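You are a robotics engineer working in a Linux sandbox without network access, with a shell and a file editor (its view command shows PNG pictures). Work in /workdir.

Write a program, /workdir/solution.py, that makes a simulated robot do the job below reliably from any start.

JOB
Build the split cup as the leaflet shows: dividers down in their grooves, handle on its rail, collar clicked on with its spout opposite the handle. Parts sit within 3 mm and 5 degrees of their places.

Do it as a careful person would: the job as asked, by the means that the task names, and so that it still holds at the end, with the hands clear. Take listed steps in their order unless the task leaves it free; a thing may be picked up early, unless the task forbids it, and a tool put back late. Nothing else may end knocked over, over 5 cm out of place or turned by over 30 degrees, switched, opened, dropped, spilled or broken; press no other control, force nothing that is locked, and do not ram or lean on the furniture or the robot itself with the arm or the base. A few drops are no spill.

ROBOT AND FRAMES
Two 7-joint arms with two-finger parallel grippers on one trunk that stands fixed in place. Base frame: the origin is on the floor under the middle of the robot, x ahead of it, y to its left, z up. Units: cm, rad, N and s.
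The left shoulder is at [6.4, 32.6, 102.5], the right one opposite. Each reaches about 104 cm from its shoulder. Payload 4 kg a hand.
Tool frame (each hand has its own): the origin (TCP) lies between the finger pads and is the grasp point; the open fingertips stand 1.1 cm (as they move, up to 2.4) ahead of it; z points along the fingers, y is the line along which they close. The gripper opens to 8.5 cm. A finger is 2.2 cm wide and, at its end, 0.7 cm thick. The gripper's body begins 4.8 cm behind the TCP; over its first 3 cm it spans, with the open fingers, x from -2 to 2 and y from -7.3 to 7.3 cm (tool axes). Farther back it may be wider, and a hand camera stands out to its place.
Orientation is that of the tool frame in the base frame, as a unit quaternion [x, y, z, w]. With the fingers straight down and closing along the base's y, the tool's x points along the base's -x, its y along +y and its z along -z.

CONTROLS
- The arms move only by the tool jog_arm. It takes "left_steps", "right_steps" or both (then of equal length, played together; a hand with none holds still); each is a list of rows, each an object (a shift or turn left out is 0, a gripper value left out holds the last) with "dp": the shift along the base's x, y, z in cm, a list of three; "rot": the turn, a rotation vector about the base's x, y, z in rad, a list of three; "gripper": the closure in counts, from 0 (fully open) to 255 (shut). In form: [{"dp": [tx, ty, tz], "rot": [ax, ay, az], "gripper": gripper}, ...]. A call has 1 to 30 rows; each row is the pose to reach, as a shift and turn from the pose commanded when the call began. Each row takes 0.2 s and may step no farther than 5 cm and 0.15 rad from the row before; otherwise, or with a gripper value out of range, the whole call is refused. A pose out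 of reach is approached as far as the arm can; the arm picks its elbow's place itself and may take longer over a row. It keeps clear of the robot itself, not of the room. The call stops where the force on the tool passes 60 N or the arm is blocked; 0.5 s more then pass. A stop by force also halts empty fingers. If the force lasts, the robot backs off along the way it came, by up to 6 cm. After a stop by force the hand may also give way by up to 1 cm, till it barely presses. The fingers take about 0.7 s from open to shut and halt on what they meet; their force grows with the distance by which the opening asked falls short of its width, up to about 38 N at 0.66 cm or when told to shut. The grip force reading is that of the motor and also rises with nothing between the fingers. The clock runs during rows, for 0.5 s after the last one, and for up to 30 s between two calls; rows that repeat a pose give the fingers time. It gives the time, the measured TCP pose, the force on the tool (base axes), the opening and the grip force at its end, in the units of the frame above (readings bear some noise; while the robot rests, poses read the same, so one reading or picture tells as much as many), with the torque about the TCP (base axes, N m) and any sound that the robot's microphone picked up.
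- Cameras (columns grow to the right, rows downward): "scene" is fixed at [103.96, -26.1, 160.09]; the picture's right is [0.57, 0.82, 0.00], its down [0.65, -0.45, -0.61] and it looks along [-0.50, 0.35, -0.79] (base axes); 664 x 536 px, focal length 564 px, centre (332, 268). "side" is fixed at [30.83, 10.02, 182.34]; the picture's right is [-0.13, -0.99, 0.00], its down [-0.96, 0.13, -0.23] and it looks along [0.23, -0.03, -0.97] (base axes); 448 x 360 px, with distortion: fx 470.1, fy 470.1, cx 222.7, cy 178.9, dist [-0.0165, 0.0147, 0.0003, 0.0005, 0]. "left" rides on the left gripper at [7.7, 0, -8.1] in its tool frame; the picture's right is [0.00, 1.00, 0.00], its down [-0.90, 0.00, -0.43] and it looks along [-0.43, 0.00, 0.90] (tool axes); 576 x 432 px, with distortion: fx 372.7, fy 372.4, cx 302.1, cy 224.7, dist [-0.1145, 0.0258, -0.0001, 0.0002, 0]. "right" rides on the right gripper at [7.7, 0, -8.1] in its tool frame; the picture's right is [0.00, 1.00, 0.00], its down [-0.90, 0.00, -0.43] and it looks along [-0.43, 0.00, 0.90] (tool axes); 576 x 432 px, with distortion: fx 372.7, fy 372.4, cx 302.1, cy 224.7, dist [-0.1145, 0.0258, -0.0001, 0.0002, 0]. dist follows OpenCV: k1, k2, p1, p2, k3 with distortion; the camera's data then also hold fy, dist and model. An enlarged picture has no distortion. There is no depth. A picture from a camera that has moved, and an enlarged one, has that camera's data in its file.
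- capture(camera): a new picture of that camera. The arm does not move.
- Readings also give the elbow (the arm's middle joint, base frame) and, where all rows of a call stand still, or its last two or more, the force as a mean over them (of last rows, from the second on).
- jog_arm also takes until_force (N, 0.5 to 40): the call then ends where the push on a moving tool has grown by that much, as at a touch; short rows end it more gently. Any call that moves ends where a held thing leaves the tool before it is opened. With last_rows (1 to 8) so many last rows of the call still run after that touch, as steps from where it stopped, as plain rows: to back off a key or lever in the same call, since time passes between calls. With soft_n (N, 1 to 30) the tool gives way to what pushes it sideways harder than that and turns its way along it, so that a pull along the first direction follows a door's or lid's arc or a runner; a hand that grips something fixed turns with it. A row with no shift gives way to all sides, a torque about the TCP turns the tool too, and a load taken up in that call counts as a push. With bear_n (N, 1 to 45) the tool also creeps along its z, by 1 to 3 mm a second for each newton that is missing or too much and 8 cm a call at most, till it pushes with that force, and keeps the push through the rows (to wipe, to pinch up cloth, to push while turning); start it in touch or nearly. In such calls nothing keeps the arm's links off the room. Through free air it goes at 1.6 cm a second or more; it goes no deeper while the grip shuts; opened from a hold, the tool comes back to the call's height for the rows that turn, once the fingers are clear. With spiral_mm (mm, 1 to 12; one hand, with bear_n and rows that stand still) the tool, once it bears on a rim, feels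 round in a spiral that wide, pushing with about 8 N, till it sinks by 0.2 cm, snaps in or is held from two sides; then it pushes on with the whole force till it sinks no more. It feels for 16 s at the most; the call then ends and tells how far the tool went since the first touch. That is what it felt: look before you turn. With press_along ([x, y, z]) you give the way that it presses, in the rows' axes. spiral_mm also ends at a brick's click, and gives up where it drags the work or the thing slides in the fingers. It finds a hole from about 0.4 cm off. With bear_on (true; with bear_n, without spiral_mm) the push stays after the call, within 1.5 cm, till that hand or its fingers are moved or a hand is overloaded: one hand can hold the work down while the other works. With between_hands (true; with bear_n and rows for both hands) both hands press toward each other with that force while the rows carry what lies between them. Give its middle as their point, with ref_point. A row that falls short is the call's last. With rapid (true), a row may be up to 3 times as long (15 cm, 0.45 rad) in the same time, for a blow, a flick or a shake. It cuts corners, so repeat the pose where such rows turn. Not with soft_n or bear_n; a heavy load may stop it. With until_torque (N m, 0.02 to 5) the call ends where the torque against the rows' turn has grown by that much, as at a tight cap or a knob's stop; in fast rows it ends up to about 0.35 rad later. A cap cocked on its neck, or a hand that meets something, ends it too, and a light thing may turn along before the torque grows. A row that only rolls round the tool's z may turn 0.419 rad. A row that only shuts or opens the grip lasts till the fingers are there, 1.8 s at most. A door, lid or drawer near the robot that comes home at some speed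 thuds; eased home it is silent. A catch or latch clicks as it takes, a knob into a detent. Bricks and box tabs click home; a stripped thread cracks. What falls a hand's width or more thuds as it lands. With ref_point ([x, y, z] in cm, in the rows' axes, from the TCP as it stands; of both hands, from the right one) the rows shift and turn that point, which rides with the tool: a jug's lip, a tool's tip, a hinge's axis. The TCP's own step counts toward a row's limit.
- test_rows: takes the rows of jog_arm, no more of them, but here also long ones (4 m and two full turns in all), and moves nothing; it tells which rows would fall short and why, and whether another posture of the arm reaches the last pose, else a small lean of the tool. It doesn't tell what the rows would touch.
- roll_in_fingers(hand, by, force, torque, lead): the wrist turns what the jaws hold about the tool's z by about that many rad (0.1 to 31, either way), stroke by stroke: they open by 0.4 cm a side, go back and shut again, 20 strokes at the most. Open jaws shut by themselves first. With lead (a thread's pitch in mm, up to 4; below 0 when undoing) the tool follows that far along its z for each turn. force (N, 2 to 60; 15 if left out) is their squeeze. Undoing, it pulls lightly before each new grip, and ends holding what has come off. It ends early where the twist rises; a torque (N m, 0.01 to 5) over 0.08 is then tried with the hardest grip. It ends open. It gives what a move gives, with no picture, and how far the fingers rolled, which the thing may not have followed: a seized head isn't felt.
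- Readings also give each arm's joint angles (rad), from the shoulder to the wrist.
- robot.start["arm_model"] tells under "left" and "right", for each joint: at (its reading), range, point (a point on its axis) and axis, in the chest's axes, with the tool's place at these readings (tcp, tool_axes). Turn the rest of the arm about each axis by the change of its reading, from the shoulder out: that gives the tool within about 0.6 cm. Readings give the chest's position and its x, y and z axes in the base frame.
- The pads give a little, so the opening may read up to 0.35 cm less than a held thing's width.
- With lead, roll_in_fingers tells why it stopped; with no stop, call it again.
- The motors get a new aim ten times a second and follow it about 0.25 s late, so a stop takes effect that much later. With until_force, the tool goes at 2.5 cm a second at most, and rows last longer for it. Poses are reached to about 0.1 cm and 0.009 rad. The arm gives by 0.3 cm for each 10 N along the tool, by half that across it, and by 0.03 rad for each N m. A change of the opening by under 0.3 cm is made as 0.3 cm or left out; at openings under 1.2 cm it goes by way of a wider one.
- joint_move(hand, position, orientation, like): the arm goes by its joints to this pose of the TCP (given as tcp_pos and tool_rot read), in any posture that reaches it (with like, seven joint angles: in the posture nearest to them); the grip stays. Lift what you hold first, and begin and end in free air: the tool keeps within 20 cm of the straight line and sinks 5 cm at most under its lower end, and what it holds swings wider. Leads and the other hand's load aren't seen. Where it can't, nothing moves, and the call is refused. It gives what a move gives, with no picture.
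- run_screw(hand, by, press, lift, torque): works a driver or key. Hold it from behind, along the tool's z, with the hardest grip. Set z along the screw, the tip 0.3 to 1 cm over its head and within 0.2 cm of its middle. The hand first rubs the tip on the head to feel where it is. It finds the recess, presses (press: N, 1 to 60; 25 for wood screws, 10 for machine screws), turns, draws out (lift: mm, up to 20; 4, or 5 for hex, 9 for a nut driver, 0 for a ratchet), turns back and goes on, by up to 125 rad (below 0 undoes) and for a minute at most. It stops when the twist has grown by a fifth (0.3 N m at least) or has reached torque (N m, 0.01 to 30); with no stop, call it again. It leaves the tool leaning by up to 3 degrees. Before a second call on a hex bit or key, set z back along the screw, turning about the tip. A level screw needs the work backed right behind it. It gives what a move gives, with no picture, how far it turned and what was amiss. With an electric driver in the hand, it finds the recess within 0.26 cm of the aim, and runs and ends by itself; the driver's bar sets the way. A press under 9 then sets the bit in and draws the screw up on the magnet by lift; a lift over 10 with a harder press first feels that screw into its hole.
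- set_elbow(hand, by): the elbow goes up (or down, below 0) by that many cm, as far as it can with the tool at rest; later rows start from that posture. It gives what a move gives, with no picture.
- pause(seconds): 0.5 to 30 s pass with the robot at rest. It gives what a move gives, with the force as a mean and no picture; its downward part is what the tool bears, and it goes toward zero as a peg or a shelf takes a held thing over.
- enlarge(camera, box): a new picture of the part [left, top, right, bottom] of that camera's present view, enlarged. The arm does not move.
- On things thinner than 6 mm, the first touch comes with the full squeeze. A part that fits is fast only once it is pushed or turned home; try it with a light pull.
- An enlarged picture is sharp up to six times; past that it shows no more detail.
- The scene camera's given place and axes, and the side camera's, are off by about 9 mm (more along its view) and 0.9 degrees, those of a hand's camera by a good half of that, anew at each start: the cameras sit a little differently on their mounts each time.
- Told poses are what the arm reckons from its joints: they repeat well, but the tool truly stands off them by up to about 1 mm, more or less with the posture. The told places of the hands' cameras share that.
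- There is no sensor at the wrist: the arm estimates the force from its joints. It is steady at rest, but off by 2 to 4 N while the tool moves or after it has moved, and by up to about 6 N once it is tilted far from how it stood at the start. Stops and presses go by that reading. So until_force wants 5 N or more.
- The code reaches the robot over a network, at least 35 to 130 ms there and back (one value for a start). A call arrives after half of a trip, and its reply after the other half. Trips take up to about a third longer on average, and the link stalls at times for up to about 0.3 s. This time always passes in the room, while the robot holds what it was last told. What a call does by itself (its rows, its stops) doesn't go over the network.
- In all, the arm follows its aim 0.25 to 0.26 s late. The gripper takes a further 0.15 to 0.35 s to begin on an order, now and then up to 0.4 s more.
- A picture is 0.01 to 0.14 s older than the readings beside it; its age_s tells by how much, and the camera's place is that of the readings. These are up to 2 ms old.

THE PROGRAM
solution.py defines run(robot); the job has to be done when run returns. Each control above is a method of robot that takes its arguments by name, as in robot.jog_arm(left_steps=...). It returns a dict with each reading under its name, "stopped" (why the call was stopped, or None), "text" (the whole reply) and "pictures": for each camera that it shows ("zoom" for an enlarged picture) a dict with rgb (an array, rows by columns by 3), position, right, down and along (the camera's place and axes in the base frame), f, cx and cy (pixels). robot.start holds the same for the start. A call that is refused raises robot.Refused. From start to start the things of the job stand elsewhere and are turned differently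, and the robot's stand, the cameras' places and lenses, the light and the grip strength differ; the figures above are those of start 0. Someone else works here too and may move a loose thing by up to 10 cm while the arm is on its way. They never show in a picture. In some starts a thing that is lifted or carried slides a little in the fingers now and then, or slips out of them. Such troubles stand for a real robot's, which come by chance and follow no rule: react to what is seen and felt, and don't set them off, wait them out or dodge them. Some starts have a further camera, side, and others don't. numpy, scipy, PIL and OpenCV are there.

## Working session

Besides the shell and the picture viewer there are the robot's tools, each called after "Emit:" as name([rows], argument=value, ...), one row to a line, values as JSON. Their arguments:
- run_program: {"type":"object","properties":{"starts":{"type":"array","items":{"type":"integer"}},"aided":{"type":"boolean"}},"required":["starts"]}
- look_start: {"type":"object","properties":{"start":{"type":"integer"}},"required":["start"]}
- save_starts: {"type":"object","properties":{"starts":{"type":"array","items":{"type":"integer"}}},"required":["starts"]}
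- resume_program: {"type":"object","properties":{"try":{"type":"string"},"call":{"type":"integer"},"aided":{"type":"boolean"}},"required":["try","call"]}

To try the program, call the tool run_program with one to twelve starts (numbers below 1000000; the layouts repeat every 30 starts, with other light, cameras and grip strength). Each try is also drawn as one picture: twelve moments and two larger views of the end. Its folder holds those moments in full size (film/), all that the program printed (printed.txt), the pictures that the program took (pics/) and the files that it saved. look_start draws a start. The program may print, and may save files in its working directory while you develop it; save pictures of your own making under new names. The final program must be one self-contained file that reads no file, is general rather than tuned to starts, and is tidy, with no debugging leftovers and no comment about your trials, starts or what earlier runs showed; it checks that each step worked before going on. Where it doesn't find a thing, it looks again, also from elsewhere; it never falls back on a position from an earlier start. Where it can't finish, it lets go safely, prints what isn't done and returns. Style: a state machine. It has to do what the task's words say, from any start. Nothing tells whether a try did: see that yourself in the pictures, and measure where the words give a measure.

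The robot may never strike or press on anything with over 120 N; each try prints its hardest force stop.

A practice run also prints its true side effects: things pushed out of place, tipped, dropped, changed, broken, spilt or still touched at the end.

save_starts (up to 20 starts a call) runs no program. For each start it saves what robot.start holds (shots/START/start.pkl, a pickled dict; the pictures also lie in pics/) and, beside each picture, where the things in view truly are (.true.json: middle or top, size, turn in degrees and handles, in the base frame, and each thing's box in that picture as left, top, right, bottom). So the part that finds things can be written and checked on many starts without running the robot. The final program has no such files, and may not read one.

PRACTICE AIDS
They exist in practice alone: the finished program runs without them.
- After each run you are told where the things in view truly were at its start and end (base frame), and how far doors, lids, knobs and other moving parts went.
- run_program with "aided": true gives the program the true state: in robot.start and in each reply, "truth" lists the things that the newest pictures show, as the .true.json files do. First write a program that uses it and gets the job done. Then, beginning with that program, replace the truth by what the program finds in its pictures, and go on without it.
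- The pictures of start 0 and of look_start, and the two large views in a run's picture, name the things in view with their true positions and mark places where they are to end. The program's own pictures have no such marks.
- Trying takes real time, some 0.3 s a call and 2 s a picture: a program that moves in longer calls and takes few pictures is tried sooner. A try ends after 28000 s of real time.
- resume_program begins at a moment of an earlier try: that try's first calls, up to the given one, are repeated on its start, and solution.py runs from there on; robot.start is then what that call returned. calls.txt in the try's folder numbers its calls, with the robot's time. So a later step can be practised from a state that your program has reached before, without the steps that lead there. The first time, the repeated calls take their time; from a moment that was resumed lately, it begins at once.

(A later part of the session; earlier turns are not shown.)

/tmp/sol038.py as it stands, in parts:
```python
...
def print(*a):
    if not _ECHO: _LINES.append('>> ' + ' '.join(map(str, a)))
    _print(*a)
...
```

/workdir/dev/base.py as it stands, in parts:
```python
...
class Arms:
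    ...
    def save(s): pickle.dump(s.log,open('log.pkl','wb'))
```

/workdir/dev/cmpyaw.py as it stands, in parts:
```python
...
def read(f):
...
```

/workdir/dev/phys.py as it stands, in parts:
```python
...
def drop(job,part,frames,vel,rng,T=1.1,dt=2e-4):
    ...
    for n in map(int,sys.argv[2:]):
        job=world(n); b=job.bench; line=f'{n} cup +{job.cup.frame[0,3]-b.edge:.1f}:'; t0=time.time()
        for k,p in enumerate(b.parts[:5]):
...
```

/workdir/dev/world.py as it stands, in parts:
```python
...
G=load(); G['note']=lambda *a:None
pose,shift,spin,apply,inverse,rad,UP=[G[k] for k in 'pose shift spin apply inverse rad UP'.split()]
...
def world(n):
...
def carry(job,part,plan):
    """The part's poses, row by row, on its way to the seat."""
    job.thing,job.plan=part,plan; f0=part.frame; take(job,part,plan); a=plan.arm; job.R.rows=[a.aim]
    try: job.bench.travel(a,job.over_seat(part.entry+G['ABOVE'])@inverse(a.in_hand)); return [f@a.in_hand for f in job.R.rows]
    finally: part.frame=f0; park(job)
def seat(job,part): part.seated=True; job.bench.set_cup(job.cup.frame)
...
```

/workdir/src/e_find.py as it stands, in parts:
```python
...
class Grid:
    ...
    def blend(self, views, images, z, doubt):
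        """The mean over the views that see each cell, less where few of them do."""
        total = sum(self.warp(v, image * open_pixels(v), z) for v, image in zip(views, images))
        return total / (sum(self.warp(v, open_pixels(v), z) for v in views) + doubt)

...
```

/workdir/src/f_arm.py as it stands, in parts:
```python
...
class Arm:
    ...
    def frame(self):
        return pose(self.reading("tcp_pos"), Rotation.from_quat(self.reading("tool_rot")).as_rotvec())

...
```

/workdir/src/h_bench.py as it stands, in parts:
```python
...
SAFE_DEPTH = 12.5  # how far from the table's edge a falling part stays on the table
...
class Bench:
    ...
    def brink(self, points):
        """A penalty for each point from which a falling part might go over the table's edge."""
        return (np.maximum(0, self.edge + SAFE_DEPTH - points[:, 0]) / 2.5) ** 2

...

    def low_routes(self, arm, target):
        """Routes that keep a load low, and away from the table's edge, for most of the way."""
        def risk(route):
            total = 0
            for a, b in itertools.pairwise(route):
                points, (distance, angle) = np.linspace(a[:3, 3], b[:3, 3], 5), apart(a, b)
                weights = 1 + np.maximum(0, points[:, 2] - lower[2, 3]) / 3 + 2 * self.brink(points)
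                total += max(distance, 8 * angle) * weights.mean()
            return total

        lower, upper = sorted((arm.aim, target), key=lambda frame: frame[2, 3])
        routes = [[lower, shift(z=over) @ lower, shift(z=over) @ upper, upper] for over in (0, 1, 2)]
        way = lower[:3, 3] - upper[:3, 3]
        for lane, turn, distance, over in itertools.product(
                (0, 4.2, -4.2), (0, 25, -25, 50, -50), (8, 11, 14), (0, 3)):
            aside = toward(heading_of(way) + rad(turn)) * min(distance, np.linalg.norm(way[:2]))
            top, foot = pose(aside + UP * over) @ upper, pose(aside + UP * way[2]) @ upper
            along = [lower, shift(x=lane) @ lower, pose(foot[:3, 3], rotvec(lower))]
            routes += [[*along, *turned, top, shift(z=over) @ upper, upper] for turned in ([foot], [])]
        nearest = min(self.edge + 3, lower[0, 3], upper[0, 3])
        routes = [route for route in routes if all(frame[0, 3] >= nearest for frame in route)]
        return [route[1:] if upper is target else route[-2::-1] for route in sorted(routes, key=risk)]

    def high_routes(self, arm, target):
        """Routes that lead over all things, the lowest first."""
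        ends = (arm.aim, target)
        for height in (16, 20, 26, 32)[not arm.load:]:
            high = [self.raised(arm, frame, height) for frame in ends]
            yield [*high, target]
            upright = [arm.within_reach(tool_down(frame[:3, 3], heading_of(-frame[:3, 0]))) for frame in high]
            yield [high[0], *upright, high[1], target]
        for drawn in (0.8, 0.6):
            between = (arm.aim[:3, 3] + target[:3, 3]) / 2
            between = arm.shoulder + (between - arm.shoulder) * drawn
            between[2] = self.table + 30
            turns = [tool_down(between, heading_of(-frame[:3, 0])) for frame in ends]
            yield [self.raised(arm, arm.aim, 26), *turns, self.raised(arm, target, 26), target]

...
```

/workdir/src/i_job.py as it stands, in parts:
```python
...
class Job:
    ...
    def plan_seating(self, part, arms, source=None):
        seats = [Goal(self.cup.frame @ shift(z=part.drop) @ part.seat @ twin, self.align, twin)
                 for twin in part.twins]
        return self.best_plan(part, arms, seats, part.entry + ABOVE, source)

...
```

View /workdir/runs/054_start115/film.png

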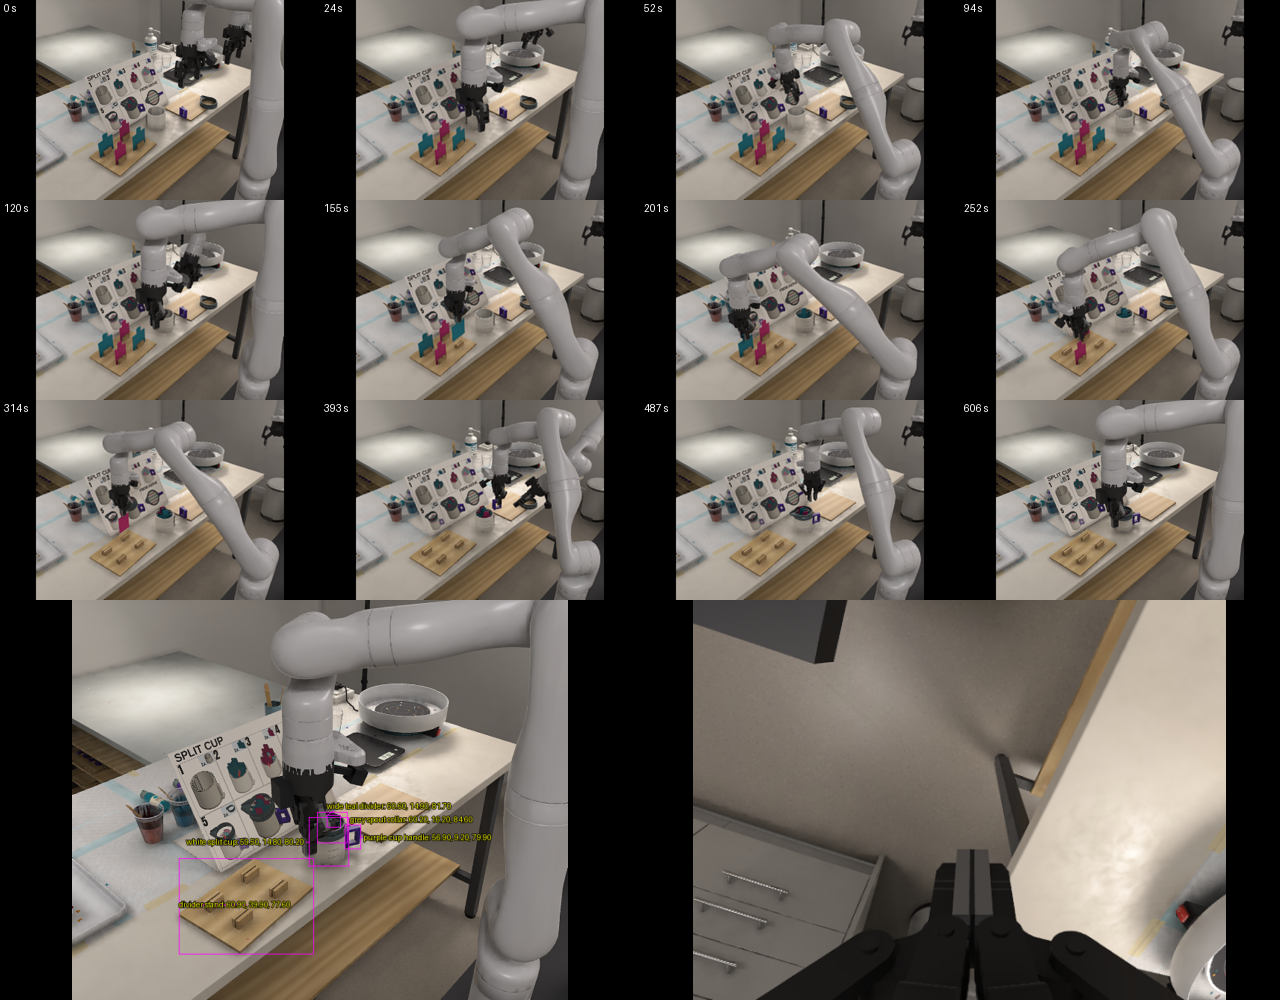

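```bash
cd /workdir; cat > dev/ends054.py <<'E'
import numpy as np
# cup, four dividers, handle, collar: x y z yaw, as told after the run
D={115:"59.5 14.8 80.2 -115;62.1 14.2 81.7 -115;60.6 14.9 81.7 -115;58.9 15.6 81.7 -115;57.5 16.4 81.7 -115;56.9 9.2 79.9 -115;60.2 16.2 84.6 -116",
116:"65.5 1.9 80.2 -113;68.1 1.4 81.7 -113;66.5 2.0 81.7 -113;64.9 2.8 81.7 -113;63.3 3.4 81.7 -113;63.2 -3.9 79.9 -113;66.1 3.3 84.6 -114",
117:"54.8 11.5 80.2 -115;57.5 10.9 81.7 -115;56.0 11.7 81.7 -115;54.3 12.4 81.7 -115;52.8 13.1 81.7 -115;52.3 5.8 79.9 -115;55.5 12.8 84.6 -115",
118:"59.4 10.8 80.2 -115;61.9 10.2 81.7 -115;60.4 10.9 81.7 -115;58.8 11.8 81.7 65;57.2 12.4 81.7 65;56.8 5.2 79.9 -115;60.0 12.2 84.6 -114",
119:"67.6 -0.4 80.2 -115;70.2 -1.1 81.7 -115;68.7 -0.3 81.7 -115;67.1 0.5 81.7 -115;65.5 1.2 81.7 -115;65.1 -6.1 79.9 -115;68.2 0.9 84.6 -115",
120:"60.7 6.3 80.2 -112;63.3 5.8 81.7 -112;61.7 6.4 81.7 -112;60.0 7.2 81.7 -112;58.5 7.8 81.7 -112;58.4 0.6 79.9 -112;61.2 7.7 84.6 -111",
121:"59.6 3.4 80.2 -112;62.2 2.9 81.7 -112;60.7 3.5 81.7 -112;59.0 4.3 81.7 -112;57.4 4.8 81.7 -112;57.3 -2.4 79.9 -112;60.1 4.8 84.6 -110",
122:"59.4 12.2 80.2 -115;62.0 11.6 81.7 -115;60.5 12.4 81.7 -115;58.8 13.2 81.7 -115;57.3 13.9 81.7 -115;56.8 6.7 79.9 -115;60.0 13.6 84.6 -115",
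123:"65.3 -0.5 80.2 -113;68.0 -0.9 81.7 67;66.4 -0.2 81.7 -113;64.7 0.5 81.7 -113;63.2 1.1 81.7 -113;62.9 -6.2 79.9 -113;66.0 0.9 84.6 -114",
124:"59.8 8.8 80.2 -114;62.3 8.2 81.7 -114;60.9 9.0 81.7 -114;59.2 9.8 81.7 -114;57.6 10.4 81.7 -114;57.3 3.2 79.9 -114;60.4 10.2 84.6 -115",
125:"68.4 15.3 80.2 -115;71.0 14.8 81.7 -115;69.4 15.5 81.7 -115;67.8 16.2 81.7 65;66.3 17.0 81.7 -115;65.9 9.7 79.9 -114;69.0 16.7 84.6 -115",
126:"60.2 13.6 80.2 -114;62.7 13.1 81.7 -114;61.2 13.8 81.7 -114;59.6 14.6 81.7 -114;58.1 15.2 81.7 -114;57.7 8.0 79.9 -114;60.8 15.0 84.6 -114"}
# box middles by my shape models, in the cup's frame
cupmid=np.array([(5.62-4.48)/2,0,4.25])
nom=np.array([[0,2.6,5.7],[0,.9,5.7],[0,-.9,5.7],[0,-2.6,5.7],[5.05+(3.78-.45)/2,0,3.93],[-(6.79-4.85)/2,0,8.6]])
for n,s in D.items():
    a=np.array([r.split() for r in s.split(';')],float); t=np.radians(a[0,3]); R=np.array([[np.cos(t),-np.sin(t),0],[np.sin(t),np.cos(t),0],[0,0,1]])
    e=(a[1:,:3]-a[0,:3])@R+cupmid-nom; y=a[1:,3]-a[0,3]; y[:4]=(y[:4]+90)%180-90
    print(n,'mm',(10*np.linalg.norm(e,axis=1)).round(1),'deg',y)
E
python3 dev/ends054.py
python3 - <<'E'
import glob
from PIL import Image,ImageDraw
M=Image.new('RGB',(4*400,3*300))
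for i,d in enumerate(sorted(glob.glob('/workdir/runs/054_*'))):
    f=sorted(glob.glob(d+'/pics/*.png'),key=lambda p:int(p.split('/')[-1].split('_')[0]))[-1]
    im=Image.open(f).convert('RGB').resize((400,300)); ImageDraw.Draw(im).text((4,4),d[-3:]+' '+f.split('/')[-1],fill='yellow'); M.paste(im,(i%4*400,i//4*300))
M.save('/tmp/m.png')
M=Image.new('RGB',(4*400,3*323))
for i,d in enumerate(sorted(glob.glob('/workdir/runs/054_*'))):
    im=Image.open(sorted(glob.glob(d+'/film/*.png'))[-1]).convert('RGB').resize((400,323)); ImageDraw.Draw(im).text((4,4),d[-3:],fill='yellow'); M.paste(im,(i%4*400,i//4*323))
M.save('/tmp/e.png')
E
```

```text
115 mm [0.5 0.8 1.1 1.3 0.4 0.7] deg [ 0.  0.  0.  0.  0. -1.]
116 mm [0.5 1.  0.6 0.7 1.8 0.5] deg [ 0.  0.  0.  0.  0. -1.]
117 mm [1.2 1.6 0.9 1.3 1.6 1.2] deg [0. 0. 0. 0. 0. 0.]
118 mm [1.1 0.8 1.2 1.  0.4 0.7] deg [0. 0. 0. 0. 0. 1.]
119 mm [1.3 0.8 0.9 0.5 1.6 1.2] deg [0. 0. 0. 0. 0. 0.]
120 mm [0.8 1.1 1.  0.5 0.2 1. ] deg [0. 0. 0. 0. 0. 1.]
121 mm [0.8 1.2 0.6 1.1 1.  1. ] deg [0. 0. 0. 0. 0. 2.]
122 mm [0.5 0.9 1.2 1.  0.7 0.7] deg [0. 0. 0. 0. 0. 0.]
123 mm [1.3 1.4 1.3 1.  0.5 1.1] deg [ 0.  0.  0.  0.  0. -1.]
124 mm [1.3 0.8 1.2 0.8 0.2 0.6] deg [ 0.  0.  0.  0.  0. -1.]
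125 mm [1.  1.  0.6 1.  1.  0.7] deg [0. 0. 0. 0. 1. 0.]
126 mm [1.2 0.9 1.2 0.7 0.2 0.6] deg [0. 0. 0. 0. 0. 0.]
```

View /tmp/m.png

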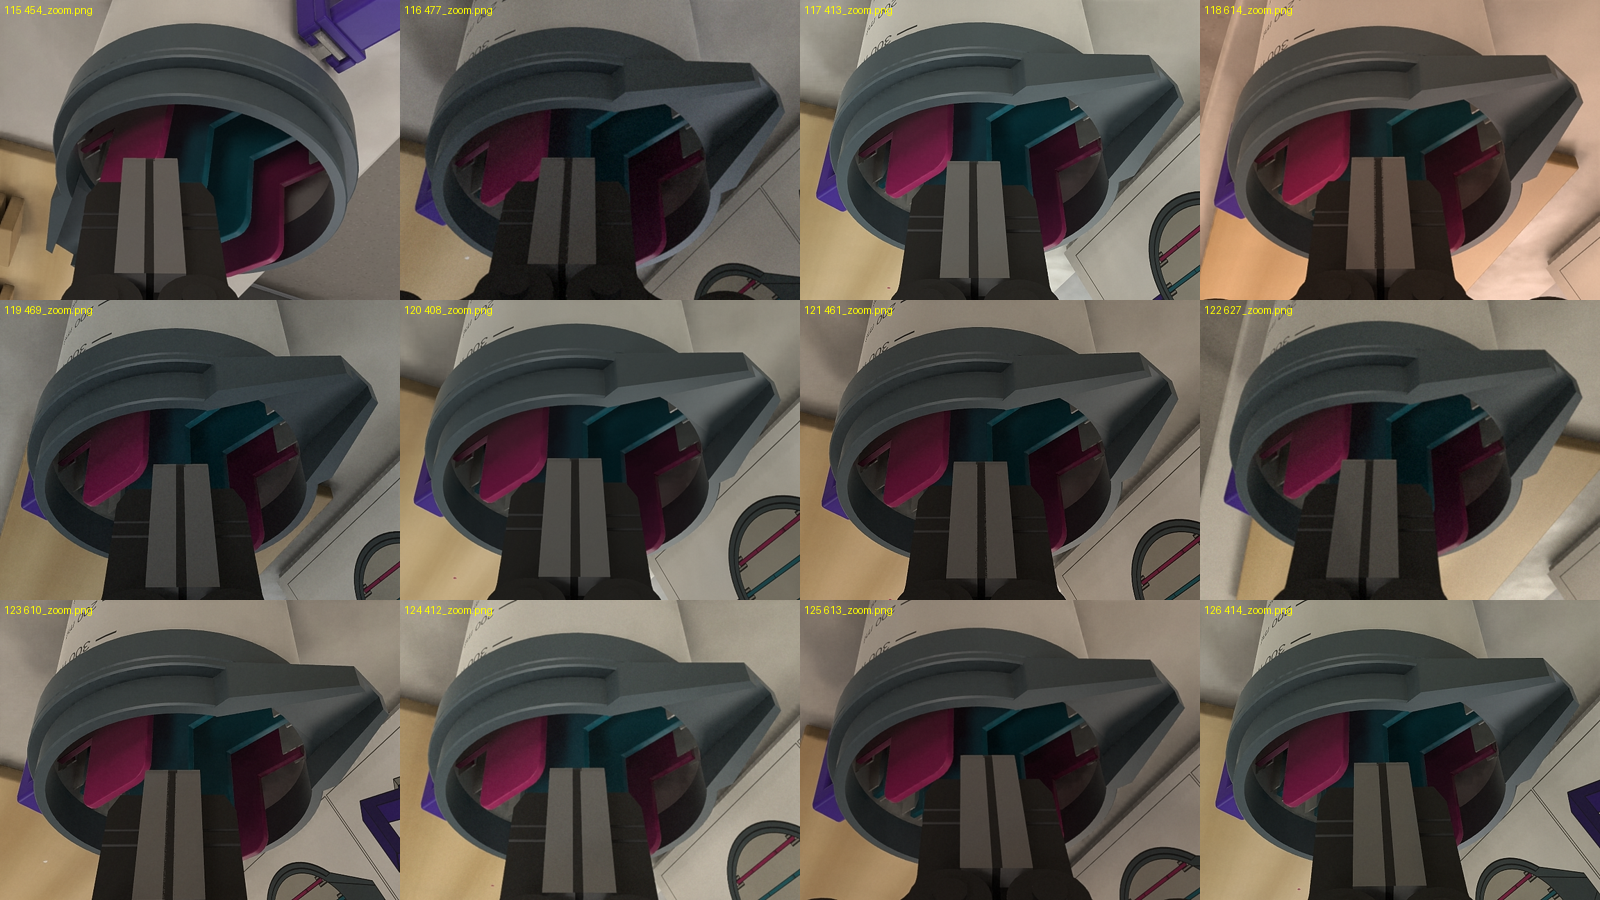

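View /tmp/e.png

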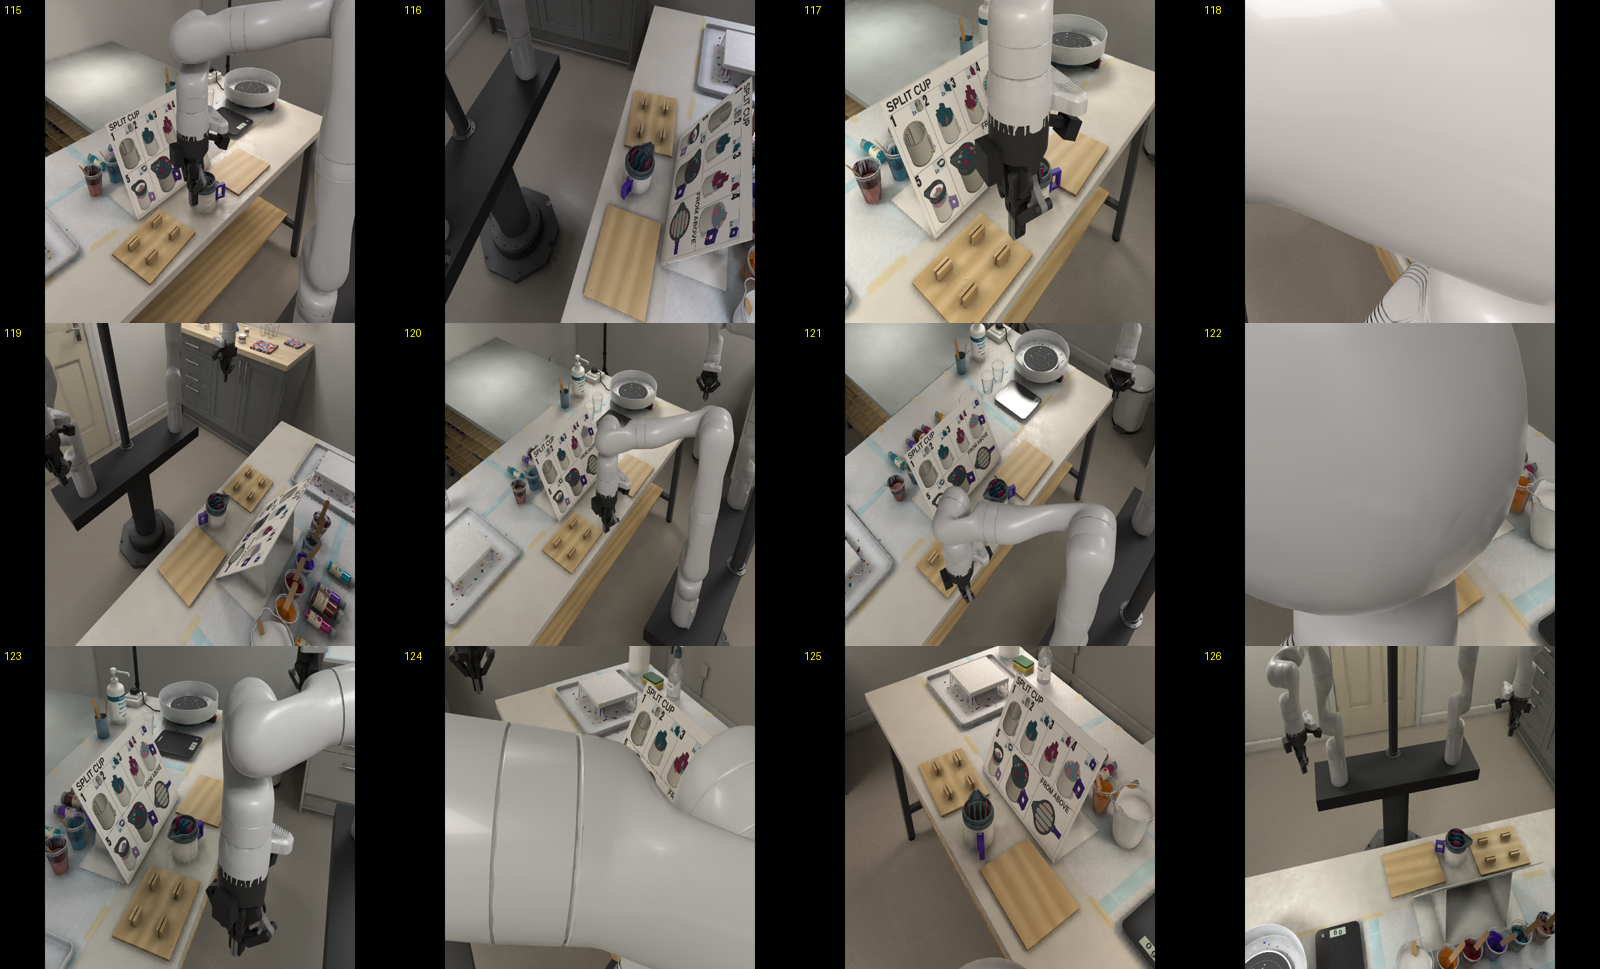

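```bash
cd /workdir; python3 - <<'E'
import glob
from PIL import Image,ImageDraw
M=Image.new('RGB',(4*400,3*323))
for i,d in enumerate(sorted(glob.glob('/workdir/runs/054_*'))):
    F=sorted(glob.glob(d+'/film/*.png')); k=-2 if d[-3:] in('118','122','124') else -1
    im=Image.blend(*[Image.open(f).convert('RGB') for f in (F[0],F[k])],0.5); w,h=im.size
    im=im.crop((int(w*.11),0,int(w*.89),h)).resize((400,323)); ImageDraw.Draw(im).text((4,4),d[-3:]+' '+F[k].split('/')[-1],fill='yellow'); M.paste(im,(i%4*400,i//4*323))
M.save('/tmp/e.png')
E
for s in 115 122; do echo $s; awk '{printf "%s:%s:%s ", $1,$2,substr($4,1,1)}' runs/054_start$s/calls.txt | tr ' ' '\n' | grep ':e' | tr '\n' ' '; echo; ls runs/054_start$s/pics | grep png | tr '\n' ' ' | sed 's/_zoom.png//g'; echo; done
```

```text
115
9:11.6:e 12:13.4:e 15:15.3:e 22:22.2:e 25:24.0:e 28:25.9:e 34:39.9:e 37:42.3:e 40:44.5:e 43:47.5:e 46:50.0:e 49:52.5:e 52:54.8:e 56:77.7:e 74:105.6:e 77:107.3:e 80:108.6:e 83:112.4:e 86:115.0:e 89:117.9:e 92:120.0:e 99:140.4:e 102:142.4:e 106:147.5:e 119:167.3:e 120:167.4:e 123:170.2:e 124:170.2:e 131:182.8:e 132:182.9:e 138:190.8:e 141:192.8:e 145:197.9:e 155:217.3:e 156:217.3:e 159:220.4:e 160:220.5:e 167:233.2:e 168:233.2:e 174:240.6:e 177:242.5:e 182:252.2:e 195:273.0:e 196:273.1:e 199:276.1:e 200:276.2:e 207:288.9:e 208:289.0:e 215:301.2:e 218:303.2:e 222:307.5:e 234:326.0:e 235:326.1:e 238:329.1:e 239:329.2:e 246:341.8:e 247:341.9:e 254:354.8:e 259:365.3:e 264:373.6:e 278:393.4:e 279:393.5:e 282:396.8:e 283:396.9:e 285:398.5:e 286:398.6:e 293:410.1:e 294:410.2:e 305:426.3:e 308:428.1:e 315:444.3:e 330:467.8:e 331:467.9:e 334:471.5:e 335:471.6:e 342:480.1:e 343:480.2:e 353:495.7:e 356:497.6:e 359:499.4:e 366:507.4:e 369:510.0:e 372:512.0:e 378:522.3:e 381:524.5:e 384:526.7:e 395:575.3:e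 396:575.4:e 410:589.5:e 411:589.6:e 
000_left.png 000_right.png 000_scene.png 000_side.png 011 014 017 025 029 032 039 043 046 050 053 056 060 065 088 091 094 098 101 104 108 117 120 125 140 141 144 145 153 154 161 164 168 180 181 184 185 193 194 201 204 210 224 225 228 229 237 238 246 249 253 266 267 270 271 279 280 288 293 299 314 315 318 319 321 322 329 330 342 345 353 369 370 373 374 381 382 393 396 399 406 409 412 419 422 425 437 438 453 454 
122
9:14.9:e 12:17.5:e 16:21.0:e 23:28.2:e 26:30.0:e 29:32.6:e 35:49.3:e 38:51.3:e 41:54.0:e 44:57.7:e 47:60.2:e 50:63.2:e 53:65.2:e 58:92.5:e 75:116.0:e 78:117.8:e 81:120.1:e 84:124.4:e 87:126.9:e 90:130.7:e 93:132.8:e 100:153.5:e 103:156.4:e 108:161.6:e 122:181.4:e 125:184.0:e 128:186.0:e 135:194.2:e 138:196.9:e 141:199.5:e 147:211.8:e 150:215.0:e 153:217.3:e 156:235.1:e 159:237.1:e 164:249.2:e 178:272.8:e 179:272.9:e 182:276.5:e 183:276.6:e 185:278.4:e 186:278.5:e 193:292.3:e 194:292.4:e 200:300.8:e 205:311.5:e 211:327.6:e 221:346.7:e 224:348.9:e 227:351.6:e 231:366.4:e 236:377.3:e 242:392.3:e 249:403.8:e 252:406.5:e 255:409.1:e 262:417.2:e 265:419.8:e 269:424.6:e 275:436.2:e 278:438.5:e 281:440.4:e 285:467.0:e 290:477.6:e 296:494.4:e 306:514.4:e 309:516.6:e 312:518.9:e 316:534.1:e 321:544.9:e 328:560.5:e 336:573.4:e 341:582.8:e 361:624.7:e 362:624.8:e 365:627.8:e 366:627.9:e 374:640.9:e 375:641.0:e 386:657.5:e 389:659.6:e 393:664.4:e 408:688.8:e 409:688.9:e 412:692.0:e 413:692.1:e 420:705.2:e 421:705.3:e 428:713.3:e 431:715.3:e 435:719.5:e 448:744.5:e 449:744.6:e 452:748.0:e 453:748.1:e 461:761.9:e 462:762.0:e 468:770.6:e 471:772.7:e 478:784.0:e 490:801.0:e 491:801.1:e 494:804.3:e 495:804.4:e 497:806.0:e 498:806.1:e 505:817.6:e 506:817.7:e 513:825.9:e 516:827.9:e 520:840.9:e 534:869.7:e 535:869.8:e 538:874.4:e 539:874.5:e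 545:882.6:e 546:882.7:e 562:915.8:e 563:915.9:e 576:928.7:e 577:928.9:e 
000_left.png 000_right.png 000_scene.png 000_side.png 011 014 019 027 030 033 041 044 047 051 054 058 061 068 088 092 095 099 102 105 109 118 121 127 143 146 149 157 160 163 170 173 177 181 184 190 205 206 210 211 213 214 222 223 229 235 242 253 256 259 264 269 276 283 286 290 297 300 304 311 314 317 322 327 334 345 348 351 355 361 368 377 382 403 404 407 408 417 418 429 432 437 452 453 456 457 465 466 473 476 480 494 495 498 499 507 508 514 517 525 537 538 541 542 544 545 552 553 561 564 568 583 584 587 588 594 595 612 613 626 627 
```

View /tmp/e.png

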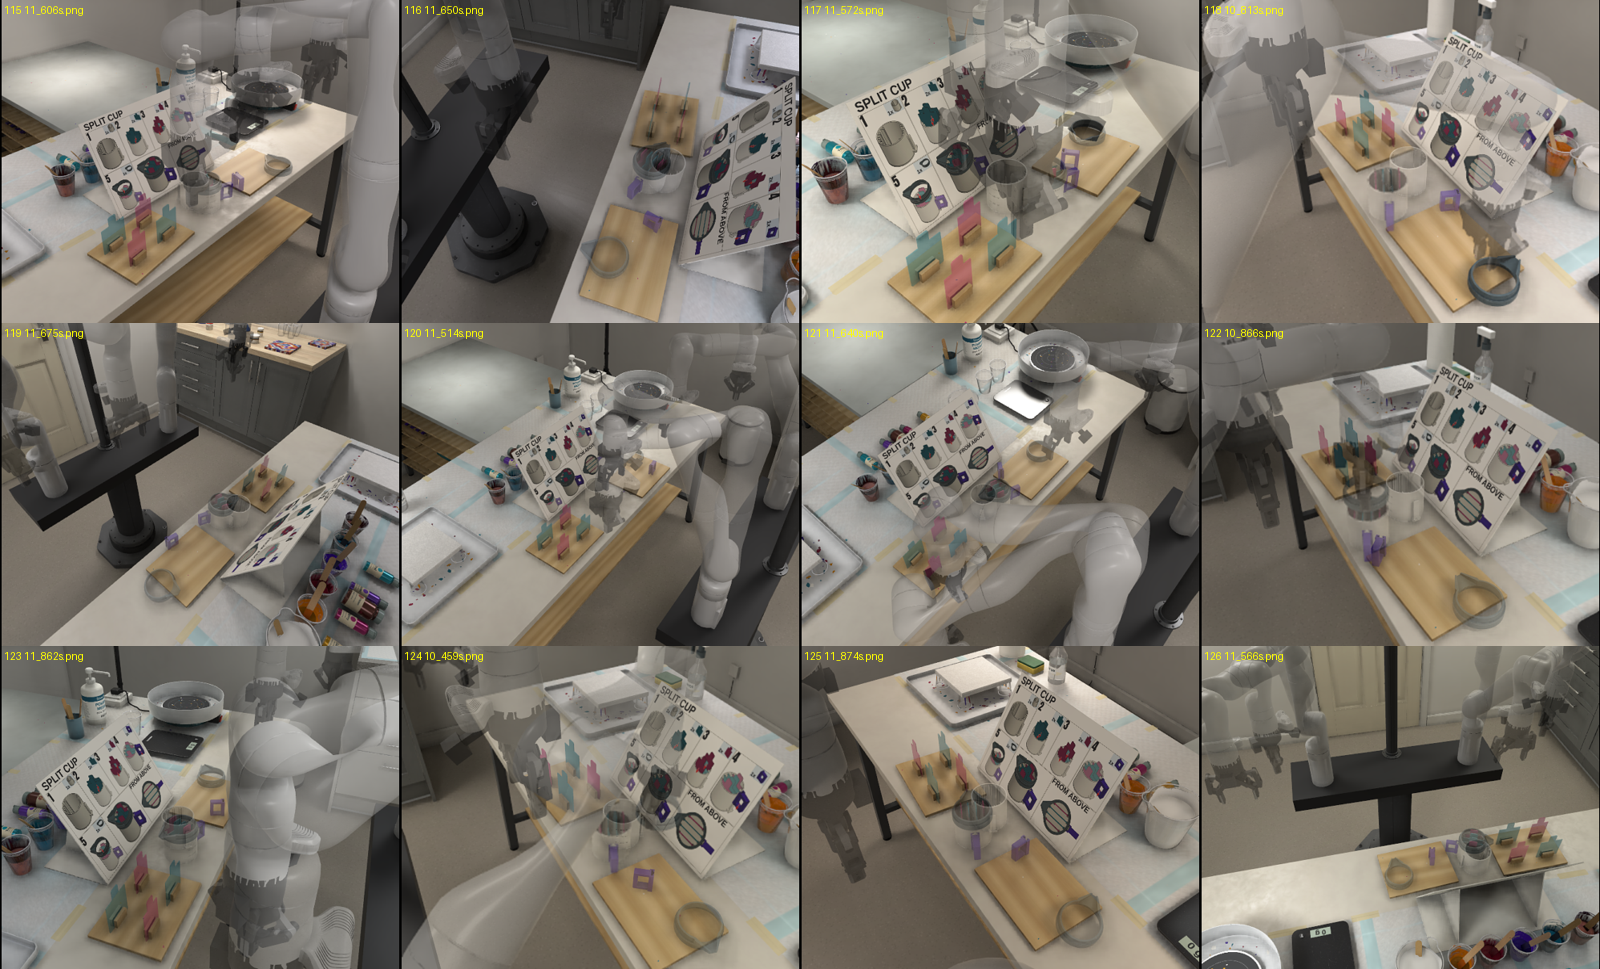

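```bash
cd /workdir; python3 - <<'E'
from PIL import Image,ImageDraw
L=[(115,n) for n in (374,381,382,419)]+[(122,n) for n in (121,127,146,170,181,184,190,229,235,242,253,264,269,276,286,311,322,327,334,345)]
M=Image.new('RGB',(6*300,4*225))
for i,(s,n) in enumerate(L):
    im=Image.open(f'/workdir/runs/054_start{s}/pics/{n:03d}_zoom.png').convert('RGB').resize((300,225)); ImageDraw.Draw(im).text((4,4),f'{s} {n}',fill='yellow'); M.paste(im,(i%6*300,i//6*225))
M.save('/tmp/m.png')
E
```

```text
(no output)
```

View /tmp/m.png

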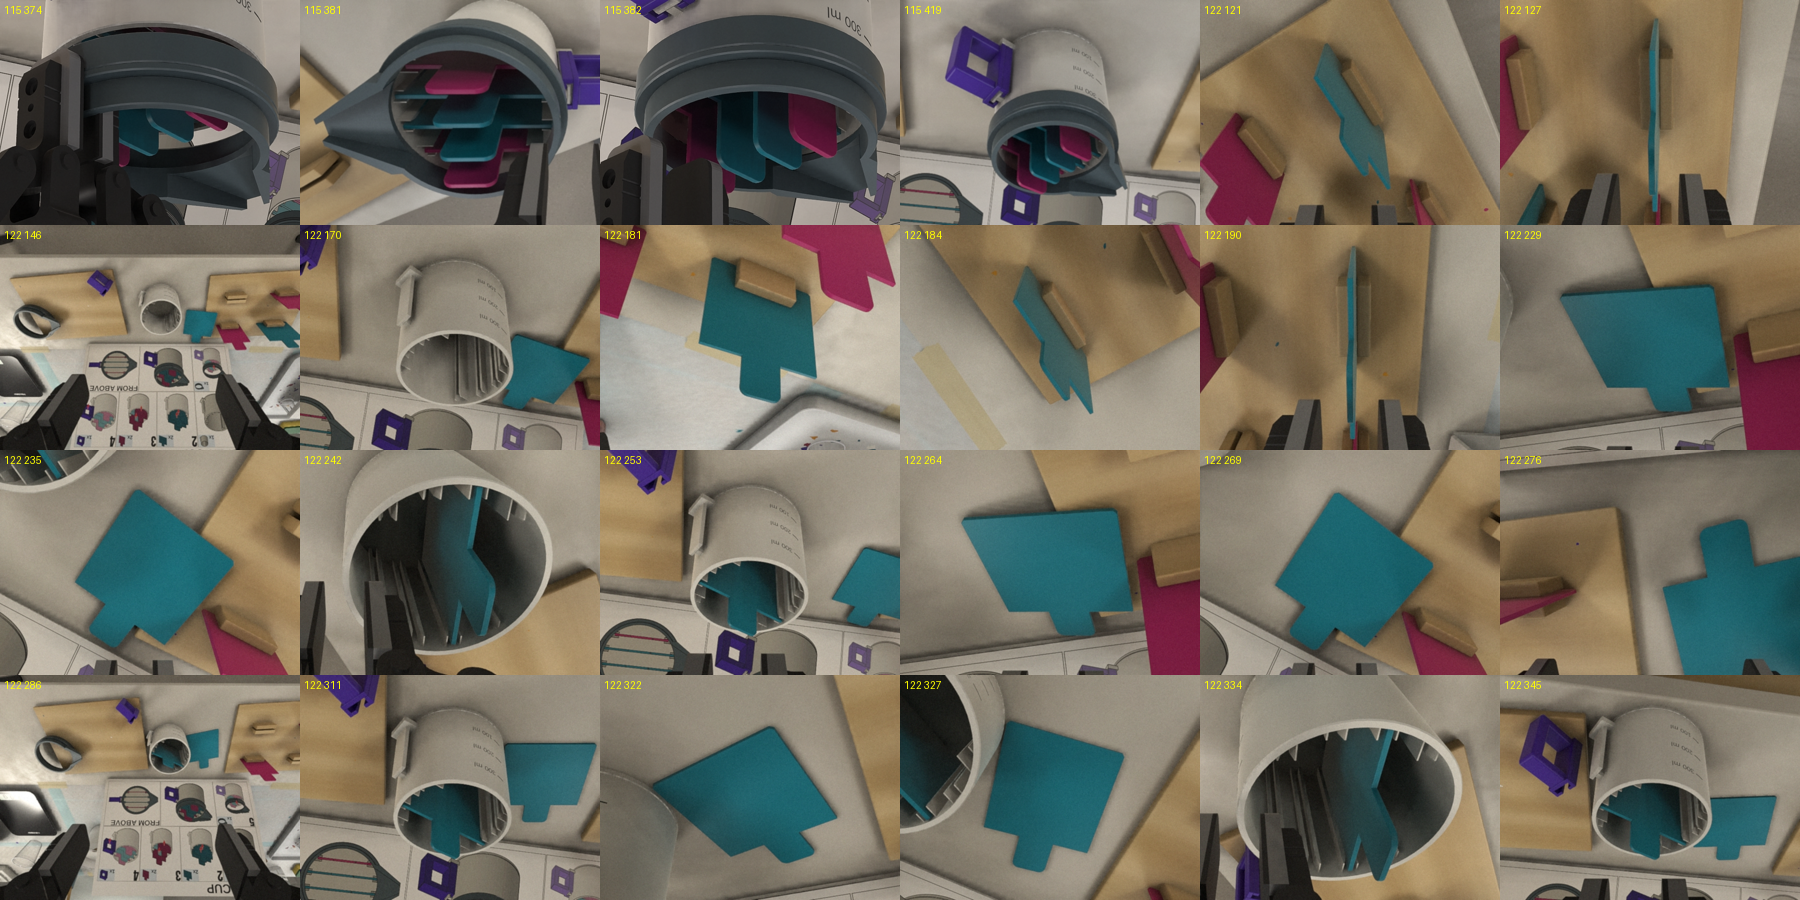

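```bash
cd /workdir; grep -n "def load" -A12 dev/replay.py; cat > dev/lanes.py <<'E'
"""python3 dev/lanes.py OUT DEPTH ORDER layouts...: drop statistics with other carry lanes."""
from phys import *
import pickle,re,textwrap
out,depth,order=sys.argv[1],float(sys.argv[2]),int(sys.argv[3])
if depth:
    s=open('/workdir/src/h_bench.py').read(); s=textwrap.dedent(s[s.index('    def low_routes'):s.index('    def high_routes')])
    s=s.replace('self.brink(points)',f'self.brink(points - ({depth} - SAFE_DEPTH, 0, 0))').replace('(0, 4.2, -4.2)','(0, 4.2, 8.4, -4.2)')
    exec(s,G); G['Bench'].low_routes=G['low_routes']
res=[]; rng=np.random.default_rng(1); N=60
for n in map(int,sys.argv[4:]):
    job=world(n); b=job.bench; line=f'{n} cup +{job.cup.frame[0,3]-b.edge:.1f}:'
    if order: b.dividers[2].frame,b.dividers[3].frame=b.dividers[3].frame,b.dividers[2].frame
    for k,p in enumerate(b.dividers):
        pl=job.plan_seating(p,b.arms)
        if pl:
            rows=carry(job,p,pl); idx=rng.integers(1,len(rows),N)
            o=drop(job,p,[rows[i] for i in idx],[(rows[i][:3,3]-rows[i-1][:3,3])*5 for i in idx],rng)
            res.append((n,k,len(rows),np.mean([apply(f,p.middle)[2]<75 for f in o]),np.mean([apply(f,p.outline)[:,0].max()>b.edge+22.5 for f in o])))
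            line+=f' {res[-1][3]:.2f}'
        else: line+=' NONE'
        seat(job,p)
    print(line,flush=True)
r=np.array(res); print(out,'floor',r[:,3].mean().round(3),'by part',[r[r[:,1]==k,3].mean().round(3).item() for k in range(4)],'rows',r[:,2].mean().round(1),'floor*rows',(r[:,2]*r[:,3]).mean().round(2),'at leaflet',r[:,4].mean().round(3))
E
cd dev; L="0 1 2 3 4 5 6 23 25 26 27 28 29"; (timeout 560 python3 lanes.py now 0 0 $L > /tmp/l0.txt 2>&1 &  timeout 560 python3 lanes.py deep 15.5 1 $L > /tmp/l1.txt 2>&1; wait); paste /tmp/l0.txt /tmp/l1.txt
```

```text
34:def load(*extra):
35-    G={}
36-    for f in sorted(glob.glob(os.environ.get('SRC','/workdir/src')+'/[a-z]_*.py'))+list(extra)+['/workdir/dev/tail.py']: exec(compile(open(f).read(),f,'exec'),G)
37-    return G
38-if __name__=='__main__':
39-    G=load(*sys.argv[3:])
40-    try: G['run'](Replay(sys.argv[1],int(sys.argv[2]) if len(sys.argv)>2 else None))
41-    except End as e: print(e)
0 cup +10.0: 0.00 0.00 0.02 0.00	0 cup +10.0: 0.00 0.00 0.00 0.00
1 cup +9.0: 0.00 0.02 0.00 0.00	1 cup +9.0: 0.00 0.03 0.00 0.00
2 cup +11.0: 0.00 0.00 0.00 0.00	2 cup +11.0: 0.00 0.00 0.00 0.00
3 cup +10.0: 0.10 0.00 0.02 0.00	3 cup +10.0: 0.12 0.00 0.00 0.02
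4 cup +10.0: 0.00 0.02 0.00 0.00	4 cup +10.0: 0.00 0.02 0.00 0.02
5 cup +8.0: 0.00 0.00 0.02 0.03	5 cup +8.0: 0.00 0.02 0.00 0.20
6 cup +11.0: 0.00 0.00 0.00 0.00	6 cup +11.0: 0.00 0.00 0.00 0.00
23 cup +12.0: 0.03 0.00 0.00 0.00	23 cup +12.0: 0.03 0.02 0.00 0.00
25 cup +10.0: 0.00 0.00 0.00 0.00	25 cup +10.0: 0.00 0.02 0.00 0.00
26 cup +9.0: 0.00 0.02 0.00 0.00	26 cup +9.0: 0.00 0.00 0.00 0.00
27 cup +10.0: 0.00 0.00 0.00 0.00	27 cup +10.0: 0.00 0.00 0.00 0.00
28 cup +10.0: 0.00 0.02 0.00 0.00	28 cup +10.0: 0.00 0.02 0.00 0.00
29 cup +9.0: 0.00 0.00 0.02 0.02	29 cup +9.0: 0.00 0.02 0.00 0.00
now floor 0.006 by part [0.01, 0.005, 0.005, 0.004] rows 21.1 floor*rows 0.13 at leaflet 0.186	deep floor 0.01 by part [0.012, 0.01, 0.0, 0.018] rows 22.2 floor*rows 0.19 at leaflet 0.335
```

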